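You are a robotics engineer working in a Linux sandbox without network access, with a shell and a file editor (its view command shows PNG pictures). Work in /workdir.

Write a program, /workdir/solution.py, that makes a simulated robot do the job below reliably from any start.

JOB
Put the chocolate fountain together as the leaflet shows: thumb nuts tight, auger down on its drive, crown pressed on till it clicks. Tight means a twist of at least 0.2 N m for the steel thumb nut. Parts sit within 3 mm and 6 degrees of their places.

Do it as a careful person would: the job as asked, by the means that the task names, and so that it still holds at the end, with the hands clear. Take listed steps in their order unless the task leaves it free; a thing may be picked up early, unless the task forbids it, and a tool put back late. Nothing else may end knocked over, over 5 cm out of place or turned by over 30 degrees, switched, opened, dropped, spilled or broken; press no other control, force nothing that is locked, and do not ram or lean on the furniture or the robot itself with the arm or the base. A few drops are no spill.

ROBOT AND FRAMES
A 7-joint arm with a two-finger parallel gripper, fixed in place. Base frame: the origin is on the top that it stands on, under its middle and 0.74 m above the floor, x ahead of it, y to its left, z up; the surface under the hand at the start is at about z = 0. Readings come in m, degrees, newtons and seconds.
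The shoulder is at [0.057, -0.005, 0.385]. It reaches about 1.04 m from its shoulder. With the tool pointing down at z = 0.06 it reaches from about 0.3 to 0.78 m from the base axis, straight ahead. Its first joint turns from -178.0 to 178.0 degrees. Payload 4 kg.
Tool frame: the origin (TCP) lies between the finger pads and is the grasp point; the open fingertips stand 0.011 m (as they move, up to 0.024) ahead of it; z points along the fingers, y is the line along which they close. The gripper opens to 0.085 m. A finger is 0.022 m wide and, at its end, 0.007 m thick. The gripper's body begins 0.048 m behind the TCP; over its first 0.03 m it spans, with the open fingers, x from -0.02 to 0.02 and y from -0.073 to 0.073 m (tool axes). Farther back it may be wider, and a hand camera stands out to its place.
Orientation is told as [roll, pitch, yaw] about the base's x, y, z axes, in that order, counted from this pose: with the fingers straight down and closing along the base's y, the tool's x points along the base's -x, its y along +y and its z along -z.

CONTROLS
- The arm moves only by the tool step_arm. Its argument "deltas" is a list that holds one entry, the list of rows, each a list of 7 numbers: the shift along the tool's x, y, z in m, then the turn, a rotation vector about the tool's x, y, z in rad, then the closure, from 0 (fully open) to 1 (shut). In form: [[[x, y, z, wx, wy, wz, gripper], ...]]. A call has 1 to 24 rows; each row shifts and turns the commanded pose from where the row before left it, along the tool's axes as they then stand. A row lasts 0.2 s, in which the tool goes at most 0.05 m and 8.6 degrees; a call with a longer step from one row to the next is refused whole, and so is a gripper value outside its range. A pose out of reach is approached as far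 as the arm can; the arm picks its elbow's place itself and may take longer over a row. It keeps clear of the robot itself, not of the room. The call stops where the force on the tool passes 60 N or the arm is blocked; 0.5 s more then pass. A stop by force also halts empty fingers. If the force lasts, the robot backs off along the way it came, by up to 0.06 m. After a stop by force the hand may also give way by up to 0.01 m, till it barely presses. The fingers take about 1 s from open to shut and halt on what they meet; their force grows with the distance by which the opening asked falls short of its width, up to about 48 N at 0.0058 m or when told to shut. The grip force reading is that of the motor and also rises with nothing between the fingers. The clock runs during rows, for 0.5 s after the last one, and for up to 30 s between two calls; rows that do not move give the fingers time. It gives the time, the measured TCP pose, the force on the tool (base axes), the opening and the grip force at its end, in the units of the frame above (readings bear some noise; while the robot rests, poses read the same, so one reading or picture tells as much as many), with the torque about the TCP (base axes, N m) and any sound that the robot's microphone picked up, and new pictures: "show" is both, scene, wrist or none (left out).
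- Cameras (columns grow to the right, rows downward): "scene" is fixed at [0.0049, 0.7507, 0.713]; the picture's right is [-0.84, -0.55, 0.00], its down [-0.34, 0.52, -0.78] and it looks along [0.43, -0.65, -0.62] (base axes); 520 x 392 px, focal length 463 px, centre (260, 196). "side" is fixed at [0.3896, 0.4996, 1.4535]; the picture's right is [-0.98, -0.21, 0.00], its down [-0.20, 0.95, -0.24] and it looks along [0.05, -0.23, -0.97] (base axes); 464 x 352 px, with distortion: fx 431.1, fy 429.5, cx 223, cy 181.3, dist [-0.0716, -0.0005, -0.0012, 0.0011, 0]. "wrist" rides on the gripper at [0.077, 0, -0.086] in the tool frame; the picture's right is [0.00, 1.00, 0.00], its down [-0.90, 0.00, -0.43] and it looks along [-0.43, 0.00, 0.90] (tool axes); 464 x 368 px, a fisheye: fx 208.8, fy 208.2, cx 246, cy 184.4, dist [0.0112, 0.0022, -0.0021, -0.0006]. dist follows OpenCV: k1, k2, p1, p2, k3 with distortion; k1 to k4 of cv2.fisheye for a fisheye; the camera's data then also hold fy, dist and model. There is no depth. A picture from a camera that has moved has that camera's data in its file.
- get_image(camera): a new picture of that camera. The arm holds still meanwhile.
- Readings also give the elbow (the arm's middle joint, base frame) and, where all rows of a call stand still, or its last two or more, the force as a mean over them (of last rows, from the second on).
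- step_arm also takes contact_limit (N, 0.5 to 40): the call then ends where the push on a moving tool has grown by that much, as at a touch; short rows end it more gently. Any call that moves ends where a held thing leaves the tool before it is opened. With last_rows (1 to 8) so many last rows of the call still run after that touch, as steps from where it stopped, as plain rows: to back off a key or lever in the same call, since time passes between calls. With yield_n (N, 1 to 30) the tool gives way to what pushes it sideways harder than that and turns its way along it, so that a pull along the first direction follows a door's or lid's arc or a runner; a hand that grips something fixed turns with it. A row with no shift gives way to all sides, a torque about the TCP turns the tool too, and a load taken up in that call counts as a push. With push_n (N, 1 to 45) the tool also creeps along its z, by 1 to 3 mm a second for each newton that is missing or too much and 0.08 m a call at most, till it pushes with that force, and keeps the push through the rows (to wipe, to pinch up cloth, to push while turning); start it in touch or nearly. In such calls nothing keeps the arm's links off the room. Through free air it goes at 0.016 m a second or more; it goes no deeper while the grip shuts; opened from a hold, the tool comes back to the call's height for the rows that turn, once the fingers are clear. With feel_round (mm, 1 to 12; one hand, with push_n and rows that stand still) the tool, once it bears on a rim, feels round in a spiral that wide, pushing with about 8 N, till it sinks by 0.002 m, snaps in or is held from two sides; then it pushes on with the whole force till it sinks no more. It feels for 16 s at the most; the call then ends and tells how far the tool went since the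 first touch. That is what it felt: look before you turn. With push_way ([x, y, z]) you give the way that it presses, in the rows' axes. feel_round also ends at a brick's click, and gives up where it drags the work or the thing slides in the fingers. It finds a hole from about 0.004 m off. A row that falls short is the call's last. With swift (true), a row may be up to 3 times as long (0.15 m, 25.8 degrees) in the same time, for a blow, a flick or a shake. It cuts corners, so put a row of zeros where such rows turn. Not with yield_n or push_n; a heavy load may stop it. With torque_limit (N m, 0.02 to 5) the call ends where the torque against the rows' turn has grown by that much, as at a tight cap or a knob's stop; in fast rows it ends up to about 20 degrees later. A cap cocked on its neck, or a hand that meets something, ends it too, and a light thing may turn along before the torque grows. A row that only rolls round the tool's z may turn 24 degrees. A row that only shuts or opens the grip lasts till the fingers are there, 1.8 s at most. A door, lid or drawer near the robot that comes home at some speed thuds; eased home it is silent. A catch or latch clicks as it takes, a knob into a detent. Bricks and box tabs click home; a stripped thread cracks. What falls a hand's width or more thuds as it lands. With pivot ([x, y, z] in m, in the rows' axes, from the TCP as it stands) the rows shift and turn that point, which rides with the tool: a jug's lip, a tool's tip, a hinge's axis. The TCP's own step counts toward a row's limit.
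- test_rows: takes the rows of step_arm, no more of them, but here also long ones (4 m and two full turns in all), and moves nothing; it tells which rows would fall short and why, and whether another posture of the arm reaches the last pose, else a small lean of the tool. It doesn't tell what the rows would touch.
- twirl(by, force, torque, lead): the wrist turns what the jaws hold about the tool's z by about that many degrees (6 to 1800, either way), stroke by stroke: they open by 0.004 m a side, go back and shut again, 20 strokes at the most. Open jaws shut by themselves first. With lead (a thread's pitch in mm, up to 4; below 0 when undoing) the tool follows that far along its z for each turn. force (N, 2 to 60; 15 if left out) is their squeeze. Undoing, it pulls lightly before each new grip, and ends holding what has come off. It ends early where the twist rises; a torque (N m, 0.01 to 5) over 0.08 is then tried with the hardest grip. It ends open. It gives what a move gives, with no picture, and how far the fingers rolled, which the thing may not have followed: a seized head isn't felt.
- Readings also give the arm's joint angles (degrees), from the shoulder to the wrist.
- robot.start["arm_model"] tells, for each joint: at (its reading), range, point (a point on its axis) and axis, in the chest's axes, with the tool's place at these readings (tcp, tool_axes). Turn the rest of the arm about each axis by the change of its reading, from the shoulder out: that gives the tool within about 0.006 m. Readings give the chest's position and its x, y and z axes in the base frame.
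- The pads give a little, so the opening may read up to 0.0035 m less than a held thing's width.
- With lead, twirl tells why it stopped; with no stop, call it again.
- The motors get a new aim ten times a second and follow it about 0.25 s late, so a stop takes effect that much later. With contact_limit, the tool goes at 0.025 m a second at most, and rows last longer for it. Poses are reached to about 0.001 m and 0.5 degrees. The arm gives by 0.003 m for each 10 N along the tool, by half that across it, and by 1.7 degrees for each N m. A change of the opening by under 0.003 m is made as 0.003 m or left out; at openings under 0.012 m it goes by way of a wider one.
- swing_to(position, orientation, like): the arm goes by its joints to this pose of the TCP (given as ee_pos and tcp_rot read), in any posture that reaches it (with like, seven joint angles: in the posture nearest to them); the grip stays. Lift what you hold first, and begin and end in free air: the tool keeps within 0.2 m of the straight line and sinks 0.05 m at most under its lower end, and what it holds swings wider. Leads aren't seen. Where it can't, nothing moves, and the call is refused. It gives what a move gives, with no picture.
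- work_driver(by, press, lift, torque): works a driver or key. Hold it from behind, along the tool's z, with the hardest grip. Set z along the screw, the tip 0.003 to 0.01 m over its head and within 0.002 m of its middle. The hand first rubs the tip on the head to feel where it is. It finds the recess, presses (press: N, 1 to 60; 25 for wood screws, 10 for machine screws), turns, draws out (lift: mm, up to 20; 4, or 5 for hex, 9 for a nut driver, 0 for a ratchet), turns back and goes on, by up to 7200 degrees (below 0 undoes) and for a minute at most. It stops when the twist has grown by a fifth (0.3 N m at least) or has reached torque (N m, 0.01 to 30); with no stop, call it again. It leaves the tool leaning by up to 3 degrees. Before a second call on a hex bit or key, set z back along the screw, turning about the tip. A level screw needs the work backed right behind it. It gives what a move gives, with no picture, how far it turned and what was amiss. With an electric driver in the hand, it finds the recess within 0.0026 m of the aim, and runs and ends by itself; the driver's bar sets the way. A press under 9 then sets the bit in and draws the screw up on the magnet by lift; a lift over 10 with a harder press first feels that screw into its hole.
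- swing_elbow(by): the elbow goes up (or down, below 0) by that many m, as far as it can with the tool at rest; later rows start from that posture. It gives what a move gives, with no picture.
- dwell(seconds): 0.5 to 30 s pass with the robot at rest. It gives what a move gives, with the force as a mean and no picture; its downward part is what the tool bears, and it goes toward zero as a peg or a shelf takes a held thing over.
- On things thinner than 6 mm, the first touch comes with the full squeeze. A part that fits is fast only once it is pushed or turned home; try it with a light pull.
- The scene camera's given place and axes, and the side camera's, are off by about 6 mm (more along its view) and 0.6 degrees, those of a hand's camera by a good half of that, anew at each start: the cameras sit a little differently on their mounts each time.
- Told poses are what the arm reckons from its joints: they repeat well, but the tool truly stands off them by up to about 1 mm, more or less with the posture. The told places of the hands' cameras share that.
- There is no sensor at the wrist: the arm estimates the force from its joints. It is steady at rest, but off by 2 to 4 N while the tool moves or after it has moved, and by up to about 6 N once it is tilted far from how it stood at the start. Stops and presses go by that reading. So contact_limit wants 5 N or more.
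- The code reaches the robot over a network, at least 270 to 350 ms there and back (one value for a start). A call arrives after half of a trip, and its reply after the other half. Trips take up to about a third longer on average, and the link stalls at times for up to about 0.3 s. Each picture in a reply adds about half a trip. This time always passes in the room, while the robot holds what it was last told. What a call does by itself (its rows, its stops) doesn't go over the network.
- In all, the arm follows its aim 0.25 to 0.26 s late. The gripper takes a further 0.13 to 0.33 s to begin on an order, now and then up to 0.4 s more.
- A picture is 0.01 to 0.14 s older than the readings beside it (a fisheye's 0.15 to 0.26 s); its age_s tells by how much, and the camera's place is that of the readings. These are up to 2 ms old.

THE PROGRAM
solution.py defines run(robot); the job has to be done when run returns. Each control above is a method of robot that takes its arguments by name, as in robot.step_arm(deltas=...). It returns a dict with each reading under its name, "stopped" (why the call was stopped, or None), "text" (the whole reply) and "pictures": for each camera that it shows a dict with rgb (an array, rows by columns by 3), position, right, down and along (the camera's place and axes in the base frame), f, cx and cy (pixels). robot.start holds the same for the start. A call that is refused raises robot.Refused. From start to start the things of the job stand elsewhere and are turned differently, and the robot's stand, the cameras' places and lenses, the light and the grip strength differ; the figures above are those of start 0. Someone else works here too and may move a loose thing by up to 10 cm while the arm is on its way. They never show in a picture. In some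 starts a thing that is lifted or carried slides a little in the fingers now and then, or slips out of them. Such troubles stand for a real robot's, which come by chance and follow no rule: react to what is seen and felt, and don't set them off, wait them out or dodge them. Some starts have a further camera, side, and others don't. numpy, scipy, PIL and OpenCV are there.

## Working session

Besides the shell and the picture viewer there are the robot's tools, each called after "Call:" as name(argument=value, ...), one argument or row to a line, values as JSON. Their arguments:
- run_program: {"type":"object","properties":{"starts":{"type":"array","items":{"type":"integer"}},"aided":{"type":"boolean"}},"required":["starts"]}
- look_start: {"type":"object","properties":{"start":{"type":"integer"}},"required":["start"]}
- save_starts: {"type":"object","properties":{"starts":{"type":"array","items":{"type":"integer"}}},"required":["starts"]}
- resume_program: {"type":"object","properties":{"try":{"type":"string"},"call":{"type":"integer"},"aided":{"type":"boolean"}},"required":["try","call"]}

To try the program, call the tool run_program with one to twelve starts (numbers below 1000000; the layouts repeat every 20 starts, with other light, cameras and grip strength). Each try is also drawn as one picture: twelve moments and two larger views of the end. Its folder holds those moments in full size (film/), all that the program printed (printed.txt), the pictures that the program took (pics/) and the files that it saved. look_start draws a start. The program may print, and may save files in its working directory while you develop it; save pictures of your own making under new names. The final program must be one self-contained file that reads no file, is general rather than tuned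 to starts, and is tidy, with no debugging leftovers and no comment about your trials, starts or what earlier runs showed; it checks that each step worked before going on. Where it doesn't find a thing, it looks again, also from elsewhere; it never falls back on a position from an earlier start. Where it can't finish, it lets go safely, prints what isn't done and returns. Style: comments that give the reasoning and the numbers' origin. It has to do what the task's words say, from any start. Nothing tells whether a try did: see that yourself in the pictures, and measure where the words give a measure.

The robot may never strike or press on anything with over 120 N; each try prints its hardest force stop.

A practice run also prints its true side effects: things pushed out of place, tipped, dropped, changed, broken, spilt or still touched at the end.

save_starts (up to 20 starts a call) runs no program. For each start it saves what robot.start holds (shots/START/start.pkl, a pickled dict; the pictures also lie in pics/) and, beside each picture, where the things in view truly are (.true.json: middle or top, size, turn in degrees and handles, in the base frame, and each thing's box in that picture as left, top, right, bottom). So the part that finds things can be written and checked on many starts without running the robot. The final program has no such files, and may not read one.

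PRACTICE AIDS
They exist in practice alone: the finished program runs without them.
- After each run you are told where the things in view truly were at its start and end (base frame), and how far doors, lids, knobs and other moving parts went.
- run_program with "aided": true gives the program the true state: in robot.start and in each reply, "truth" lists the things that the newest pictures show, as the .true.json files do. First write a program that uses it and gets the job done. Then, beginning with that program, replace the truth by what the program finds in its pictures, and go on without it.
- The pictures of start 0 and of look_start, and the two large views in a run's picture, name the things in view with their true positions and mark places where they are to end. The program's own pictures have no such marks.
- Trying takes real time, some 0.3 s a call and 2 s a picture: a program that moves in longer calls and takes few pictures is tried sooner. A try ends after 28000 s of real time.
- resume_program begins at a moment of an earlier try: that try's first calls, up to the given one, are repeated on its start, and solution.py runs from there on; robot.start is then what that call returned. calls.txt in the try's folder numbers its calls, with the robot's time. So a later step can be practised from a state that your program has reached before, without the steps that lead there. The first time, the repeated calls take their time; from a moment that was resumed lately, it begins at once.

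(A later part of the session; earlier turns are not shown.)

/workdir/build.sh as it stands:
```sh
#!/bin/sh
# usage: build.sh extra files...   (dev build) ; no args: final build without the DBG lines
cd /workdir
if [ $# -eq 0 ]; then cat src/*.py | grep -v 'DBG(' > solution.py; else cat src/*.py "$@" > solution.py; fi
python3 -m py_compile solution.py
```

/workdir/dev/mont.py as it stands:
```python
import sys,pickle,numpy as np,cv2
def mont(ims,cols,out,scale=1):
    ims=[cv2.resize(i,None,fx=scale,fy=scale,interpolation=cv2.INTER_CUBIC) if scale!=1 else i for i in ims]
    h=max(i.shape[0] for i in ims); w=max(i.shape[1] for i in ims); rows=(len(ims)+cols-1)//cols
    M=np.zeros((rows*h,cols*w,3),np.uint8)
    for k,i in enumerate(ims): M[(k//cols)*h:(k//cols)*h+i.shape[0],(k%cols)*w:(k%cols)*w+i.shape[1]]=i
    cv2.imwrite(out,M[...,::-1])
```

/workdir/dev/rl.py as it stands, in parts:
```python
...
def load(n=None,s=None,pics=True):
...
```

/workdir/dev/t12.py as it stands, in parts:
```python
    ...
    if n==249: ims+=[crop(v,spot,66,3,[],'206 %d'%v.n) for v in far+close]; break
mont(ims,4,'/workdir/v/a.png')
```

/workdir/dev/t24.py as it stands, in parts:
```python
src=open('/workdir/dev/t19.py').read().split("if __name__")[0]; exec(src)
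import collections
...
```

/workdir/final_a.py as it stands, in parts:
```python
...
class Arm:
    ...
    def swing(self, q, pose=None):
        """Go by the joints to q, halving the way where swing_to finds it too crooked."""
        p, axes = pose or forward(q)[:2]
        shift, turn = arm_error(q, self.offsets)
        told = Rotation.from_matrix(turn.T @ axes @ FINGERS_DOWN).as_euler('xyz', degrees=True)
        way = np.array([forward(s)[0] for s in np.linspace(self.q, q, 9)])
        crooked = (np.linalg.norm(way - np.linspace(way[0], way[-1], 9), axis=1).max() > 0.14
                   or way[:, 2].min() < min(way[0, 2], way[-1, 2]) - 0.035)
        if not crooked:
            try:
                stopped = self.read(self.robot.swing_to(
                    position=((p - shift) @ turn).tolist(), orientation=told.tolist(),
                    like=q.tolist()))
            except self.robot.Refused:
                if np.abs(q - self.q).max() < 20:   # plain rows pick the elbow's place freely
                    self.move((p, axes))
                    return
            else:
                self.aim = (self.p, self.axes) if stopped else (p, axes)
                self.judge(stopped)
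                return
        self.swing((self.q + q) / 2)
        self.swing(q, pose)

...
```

```bash
cd /workdir; ls runs/037_start163 runs/037_start163/pics | head -150 | tr '\n' ' '; echo; wc runs/037_start163/calls.txt; sed -n '195,240p' runs/037_start163/calls.txt | cut -c1-250
```

```text
runs/037_start163: calls.txt film film.png pics printed.txt solution.py  runs/037_start163/pics: 000_scene.json 000_scene.png 000_side.json 000_side.png 000_wrist.json 000_wrist.png 004_wrist.json 004_wrist.png 006_wrist.json 006_wrist.png 009_wrist.json 009_wrist.png 012_wrist.json 012_wrist.png 014_wrist.json 014_wrist.png 016_wrist.json 016_wrist.png 019_wrist.json 019_wrist.png 022_wrist.json 022_wrist.png 024_wrist.json 024_wrist.png 029_wrist.json 029_wrist.png 031_wrist.json 031_wrist.png 034_wrist.json 034_wrist.png 038_wrist.json 038_wrist.png 043_wrist.json 043_wrist.png 047_wrist.json 047_wrist.png 050_wrist.json 050_wrist.png 056_wrist.json 056_wrist.png 059_wrist.json 059_wrist.png 077_wrist.json 077_wrist.png 079_wrist.json 079_wrist.png 083_wrist.json 083_wrist.png 086_wrist.json 086_wrist.png 088_wrist.json 088_wrist.png 094_wrist.json 094_wrist.png 096_wrist.json 096_wrist.png 104_wrist.json 104_wrist.png 106_wrist.json 106_wrist.png 109_wrist.json 109_wrist.png 113_wrist.json 113_wrist.png 115_wrist.json 115_wrist.png 120_wrist.json 120_wrist.png 122_wrist.json 122_wrist.png 136_wrist.json 136_wrist.png 173_wrist.json 173_wrist.png 200_wrist.json 200_wrist.png 202_wrist.json 202_wrist.png 216_wrist.json 216_wrist.png 218_wrist.json 218_wrist.png 232_wrist.json 232_wrist.png 242_wrist.json 242_wrist.png 244_wrist.json 244_wrist.png 250_wrist.json 250_wrist.png 254_wrist.json 254_wrist.png 256_wrist.json 256_wrist.png 265_wrist.json 265_wrist.png 267_wrist.json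 267_wrist.png 287_wrist.json 287_wrist.png 290_wrist.json 290_wrist.png 296_wrist.json 296_wrist.png 300_wrist.json 300_wrist.png 303_wrist.json 303_wrist.png 307_wrist.json 307_wrist.png 312_wrist.json 312_wrist.png 317_wrist.json 317_wrist.png 321_wrist.json 321_wrist.png 326_wrist.json 326_wrist.png 329_wrist.json 329_wrist.png 332_wrist.json 332_wrist.png 334_wrist.json 334_wrist.png 336_wrist.json 336_wrist.png 339_wrist.json 339_wrist.png 341_wrist.json 341_wrist.png 347_wrist.json 347_wrist.png 351_wrist.json 351_wrist.png 357_wrist.json 357_wrist.png 360_wrist.json 360_wrist.png 364_wrist.json 364_wrist.png 366_wrist.json 
  599  2396 12796 runs/037_start163/calls.txt
195 464.9 s step_arm
196 468.7 s step_arm
197 469.7 s step_arm
198 470.8 s step_arm
199 472.6 s step_arm
200 473.6 s step_arm
201 475.2 s step_arm
202 477.7 s step_arm
203 478.1 s get_image
204 481.3 s step_arm
205 481.7 s get_image
206 483.8 s step_arm
207 485.6 s step_arm
208 487.6 s step_arm
209 490.9 s swing_to
210 492.1 s step_arm
211 492.5 s get_image
212 493.8 s step_arm
213 496.4 s step_arm
214 496.8 s get_image
215 498.9 s step_arm
216 499.2 s get_image
217 503.0 s step_arm
218 506.4 s swing_to
219 508.7 s swing_to
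220 510.5 s swing_to
221 515.3 s swing_to
222 517.1 s step_arm
223 517.5 s get_image
224 519.4 s step_arm
225 519.7 s get_image
226 521.1 s step_arm
227 523.9 s step_arm
228 525.5 s step_arm
229 527.0 s step_arm
230 529.1 s step_arm
231 530.5 s step_arm
232 531.8 s step_arm
233 535.2 s swing_to
234 537.1 s step_arm
235 539.9 s step_arm
236 541.6 s step_arm
237 543.2 s step_arm
238 545.3 s step_arm
239 546.9 s step_arm
240 551.8 s swing_to
```

View /workdir/runs/037_start163/film.png

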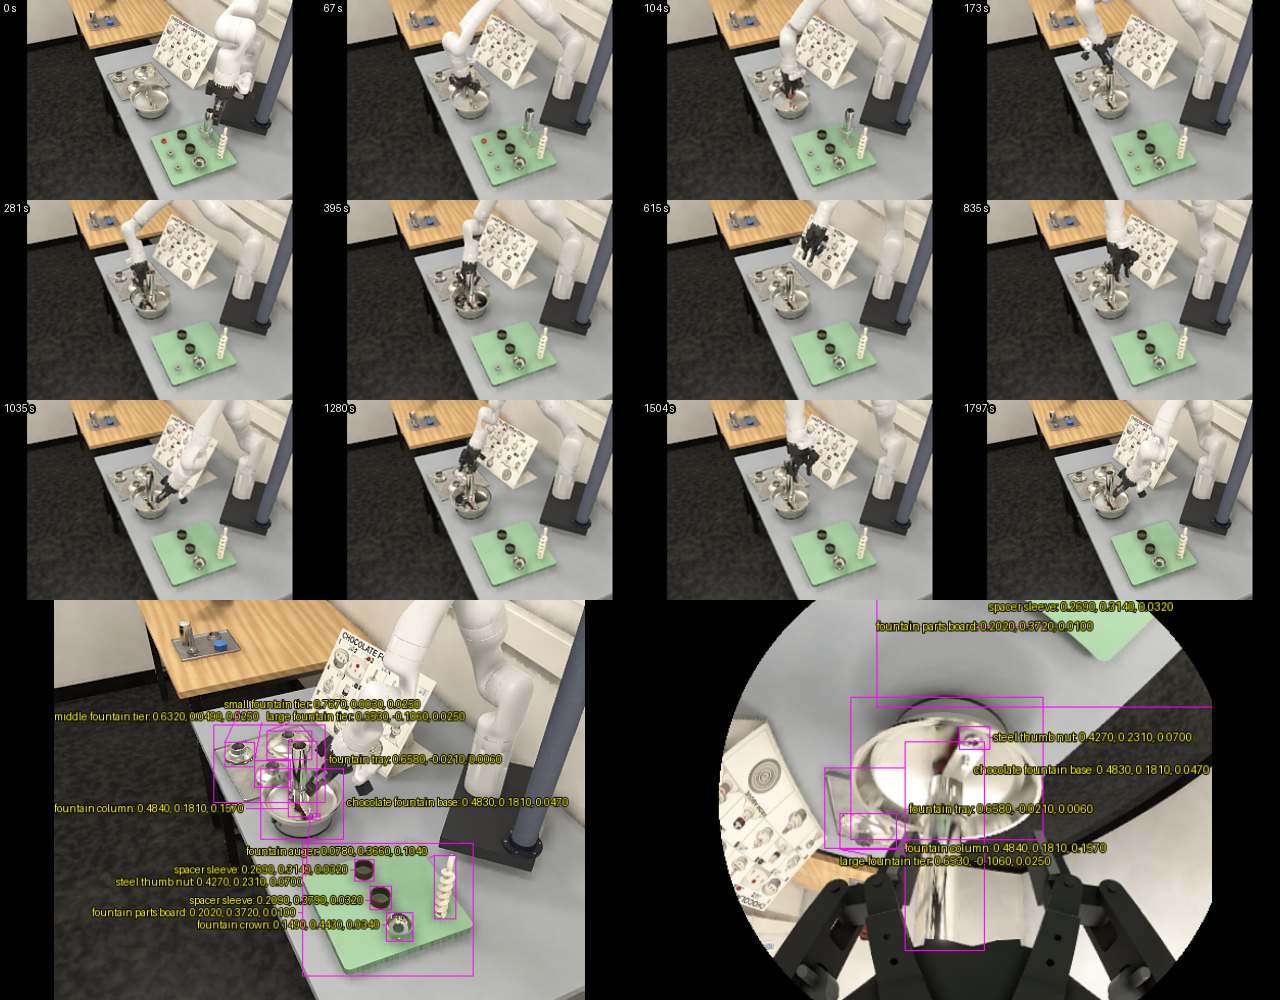

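View /workdir/runs/037_start321/film.png

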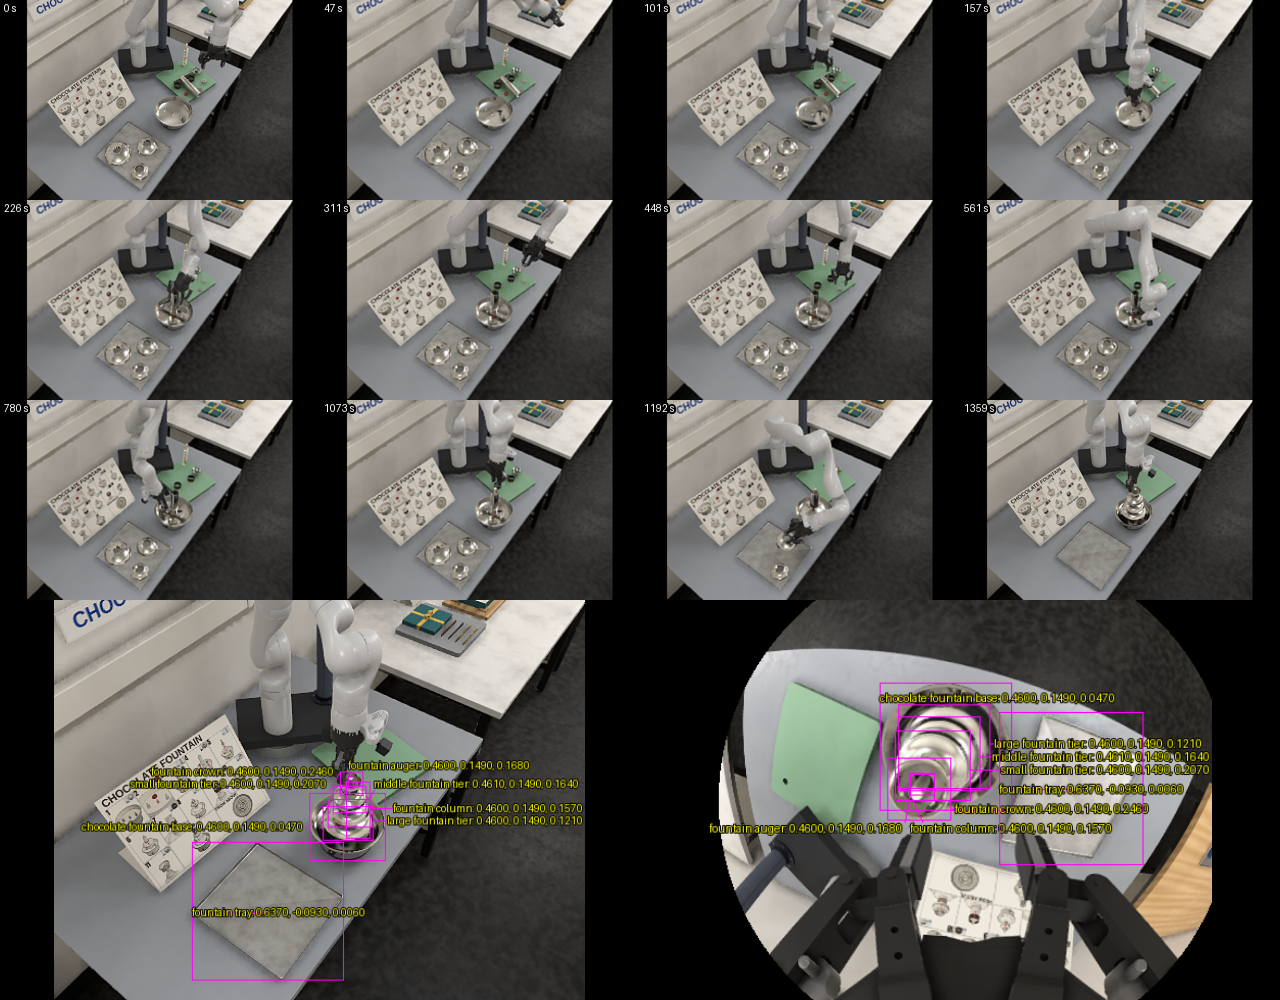

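```bash
cd /workdir && cat > dev/m4.py <<'EOF'
import sys,glob,cv2,json,numpy as np; sys.path.insert(0,'/workdir/dev')
from mont import mont
# m4.py dir a b [cols] [crop] [scale]: wrist pictures of a run without log, by call number
d=sys.argv[1]; calls=[int(l.split()[0]) for l in open(d+'/calls.txt') if 'get_image' in l]
P=sorted(glob.glob(d+'/pics/*_wrist.png'),key=lambda f:int(f.split('/')[-1].split('_')[0]))[1:]
print(len(calls),len(P))
c=[int(v) for v in sys.argv[5].split(',')] if len(sys.argv)>5 else [126,90,366,310]; sc=float(sys.argv[6]) if len(sys.argv)>6 else 1.6; ims=[]
for n,f in zip(calls,P):
    if int(sys.argv[2])<=n<=int(sys.argv[3]):
        im=cv2.resize(cv2.imread(f)[c[1]:c[3],c[0]:c[2],::-1],None,fx=sc,fy=sc,interpolation=cv2.INTER_CUBIC).copy()
        cv2.putText(im,str(n),(4,16),0,0.6,(255,255,0),2); ims.append(im); print(n,f,json.load(open(f[:-3]+'json'))['position'])
mont(ims,int(sys.argv[4]) if len(sys.argv)>4 else 4,'/workdir/v/a.png')
EOF
python3 dev/m4.py runs/037_start163 208 262 4 166,100,326,260 2.4; sed -n '222,262p' runs/037_start163/calls.txt | tr '\n' ';'
```

```text
142 142
211 runs/037_start163/pics/250_wrist.png [0.3218, 0.4379, 0.1633]
214 runs/037_start163/pics/254_wrist.png [0.3219, 0.4387, 0.103]
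216 runs/037_start163/pics/256_wrist.png [0.322, 0.4387, 0.1032]
223 runs/037_start163/pics/265_wrist.png [0.3672, 0.2906, 0.2054]
225 runs/037_start163/pics/267_wrist.png [0.3661, 0.2927, 0.189]
243 runs/037_start163/pics/287_wrist.png [0.4828, 0.2409, 0.3694]
246 runs/037_start163/pics/290_wrist.png [0.5228, 0.135, 0.3694]
251 runs/037_start163/pics/296_wrist.png [0.3048, 0.2286, 0.1858]
255 runs/037_start163/pics/300_wrist.png [0.4325, 0.3592, 0.1856]
258 runs/037_start163/pics/303_wrist.png [0.3009, 0.1456, 0.274]
262 runs/037_start163/pics/307_wrist.png [0.4506, 0.1774, 0.3174]
222 517.1 s step_arm;223 517.5 s get_image;224 519.4 s step_arm;225 519.7 s get_image;226 521.1 s step_arm;227 523.9 s step_arm;228 525.5 s step_arm;229 527.0 s step_arm;230 529.1 s step_arm;231 530.5 s step_arm;232 531.8 s step_arm;233 535.2 s swing_to;234 537.1 s step_arm;235 539.9 s step_arm;236 541.6 s step_arm;237 543.2 s step_arm;238 545.3 s step_arm;239 546.9 s step_arm;240 551.8 s swing_to;241 556.6 s swing_to;242 557.7 s step_arm;243 558.1 s get_image;244 563.8 s swing_to;245 569.2 s swing_to;246 569.6 s get_image;247 571.9 s step_arm;248 575.9 s swing_to;249 579.8 s swing_to;250 581.2 s step_arm;251 581.5 s get_image;252 583.8 s step_arm;253 587.3 s swing_to;254 588.7 s step_arm;255 589.1 s get_image;256 596.0 s swing_to;257 597.3 s step_arm;258 597.6 s get_image;259 599.5 s step_arm;260 603.9 s swing_to;261 608.2 s swing_to;262 608.6 s get_image;
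```

View /workdir/v/a.png

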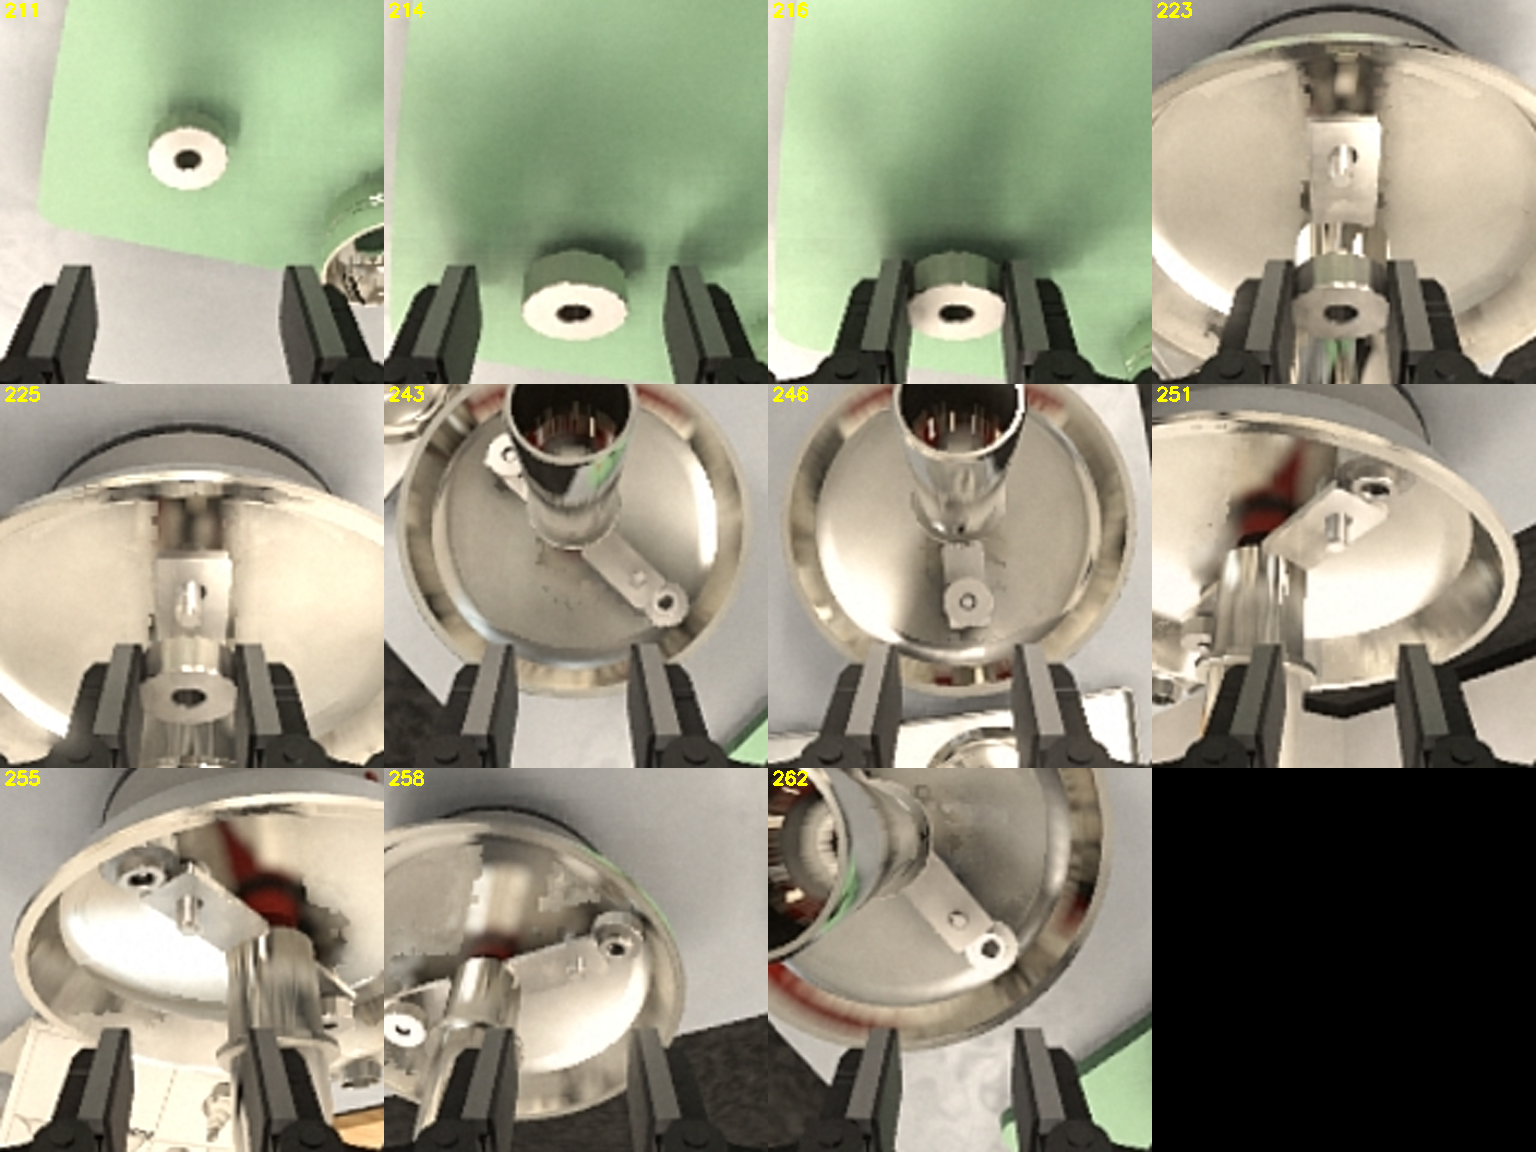

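```bash
cd /workdir && cat > dev/probe.py <<'EOF'
import pickle
def run(robot):
    s = robot.start
    print(s['text'][:600])
    o = robot.get_image(camera='wrist')
    for t in o.get('truth') or []:
        if any(w in t['name'] for w in ('nut', 'base', 'column', 'auger')): print(t)
    o2 = robot.dwell(seconds=1.0)
    print(o2['text'][:400])
    pickle.dump((s, o, o2), open('probe.pkl', 'wb'))
EOF
cp dev/probe.py solution.py
```

```text
(no output)
```

Call:
resume_program(
  try="037_start163",
  call=228,
  aided=true,
)

```text
start 163: the program ran to its end; ended at 527 s after 2 calls; force stops 0; side effects: cf nut1 is still touched; picture: runs/038_start163/film.png
truly, at the start (base frame, m): chocolate fountain base middle [0.483, 0.181, 0.047], turned 137.0 degrees; shaft seal middle [0.337, 0.374, 0.024], turned 133.0 degrees; fountain column middle [0.163, 0.274, 0.105], turned 133.0 degrees; fountain auger middle [0.078, 0.366, 0.104], turned 133.0 degrees; large fountain tier middle [0.653, -0.106, 0.025], turned 139.0 degrees; spacer sleeve middle [0.269, 0.314, 0.032], turned 133.0 degrees; middle fountain tier middle [0.632, 0.049, 0.025], turned 139.0 degrees; spacer sleeve middle [0.209, 0.379, 0.032], turned 133.0 degrees; small fountain tier middle [0.767, 0.003, 0.025], turned 139.0 degrees; fountain crown middle [0.149, 0.443, 0.034], turned 133.0 degrees; steel thumb nut middle [0.282, 0.433, 0.028], turned 133.0 degrees; steel thumb nut middle [0.228, 0.491, 0.028], turned 133.0 degrees; fountain parts board middle [0.202, 0.372, 0.01], turned 133.0 degrees
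truly, at the end (base frame, m): chocolate fountain base middle [0.483, 0.181, 0.047], turned 137.0 degrees; shaft seal middle [0.484, 0.181, 0.064], turned 103.0 degrees; fountain column middle [0.484, 0.181, 0.157], turned 136.0 degrees; fountain auger middle [0.078, 0.366, 0.104], turned 133.0 degrees; large fountain tier middle [0.653, -0.106, 0.025], turned 139.0 degrees; spacer sleeve middle [0.269, 0.314, 0.032], turned 133.0 degrees; middle fountain tier middle [0.632, 0.049, 0.025], turned 139.0 degrees; spacer sleeve middle [0.209, 0.379, 0.032], turned 133.0 degrees; small fountain tier middle [0.767, 0.003, 0.025], turned 139.0 degrees; fountain crown middle [0.149, 0.443, 0.034], turned 133.0 degrees; steel thumb nut middle [0.521, 0.145, 0.083], turned 1.0 degrees; steel thumb nut middle [0.443, 0.22, 0.096], turned -66.0 degrees; fountain parts board middle [0.202, 0.372, 0.01], turned 133.0 degrees; fountain tray middle [0.658, -0.021, 0.006], turned 139.0 degrees
clock: 524.5
ee_pos: [0.4395, 0.2243, 0.1165]
tcp_rot: [0.1, -18.4, -43.2]
ft_force: [0.6, 1.2, 0.1]
ft_torque: [-0.11, 0.24, 0.0]
finger_gap: 0.0247
gripper_force: 38.9
joint angles: [42.6, 42.9, -1.0, 111.3, -140.3, -30.6, -121.8]
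elbow: [0.2741, 0.19, 0.693]
joints allow a turn about the tool's z of: [80.0, -320.0]
chest position: [0.0001, -0.0001, 0.3847]
chest axes: [[1.0, 0.0, 0.0], [0.0, 1.0, 0.0], [0.0, 0.0, 1.0]]
stopped in row 3: the force on the tool changed by as much as was asked; the commanded pose now lies on the row's line, as far along as the tool got
{'name': 'chocolate fountain base', 'centre': [0.483, 0.181, 0.047], 'size': [0.208, 0.203, 0.093], 'yaw': 137.0, 'tilt': 0, 'foot_top_z': [0.0, 0.093]}
{'name': 'fountain column', 'centre': [0.484, 0.181, 0.157], 'size': [0.132, 0.046, 0.17], 'yaw': 136.0, 'tilt': 0, 'foot_top_z': [0.072, 0.242]}
{'name': 'fountain auger', 'centre': [0.078, 0.366, 0.104], 'size': [0.029, 0.029, 0.2], 'yaw': 133.0, 'tilt': 0, 'foot_top_z': [0.004, 0.204]}
{'name': 'steel thumb nut', 'centre': [0.521, 0.145, 0.083], 'size': [0.027, 0.027, 0.015], 'yaw': 1.0, 'tilt': 0, 'foot_top_z': [0.076, 0.091]}
{'name': 'steel thumb nut', 'centre': [0.443, 0.22, 0.096], 'size': [0.027, 0.027, 0.015], 'yaw': -66.0, 'tilt': 2, 'foot_top_z': [0.088, 0.104]}
clock: 527.0
ee_pos: [0.4396, 0.2243, 0.1165]
tcp_rot: [0.1, -18.4, -43.2]
ft_force: [0.9, 1.1, 0.1]
mean force: [0.78, 1.1, 0.12]
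ft_torque: [-0.11, 0.25, 0.0]
finger_gap: 0.0247
gripper_force: 39.3
joint angles: [42.6, 42.9, -0.9, 111.3, -140.3, -30.6, -121.8]
elbow: [0.2741, 0.19, 0.693]
chest position: [0.0001, -0.0001, 0.3847]
chest axes: [[1.0, 0.0, 0.0], [0.0, 1.0, 0.0], [0.0, 0.0, 1.0]]
```

```bash
cd /workdir && cp final_a.py solution.py && md5sum solution.py final_a.py && wc -l src/*.py && cat build.sh
```

```text
0ba47df069e451ca9905636f0db44984  solution.py
0ba47df069e451ca9905636f0db44984  final_a.py
   87 src/a_head.py
  199 src/b_kin.py
  189 src/c_arm.py
  321 src/d_view.py
  116 src/e_parts.py
  375 src/f_bench.py
  334 src/g_hand.py
  342 src/h_job.py
 1963 total
#!/bin/sh
# usage: build.sh extra files...   (dev build) ; no args: final build without the DBG lines
cd /workdir
if [ $# -eq 0 ]; then cat src/*.py | grep -v 'DBG(' > solution.py; else cat src/*.py "$@" > solution.py; fi
python3 -m py_compile solution.py
```

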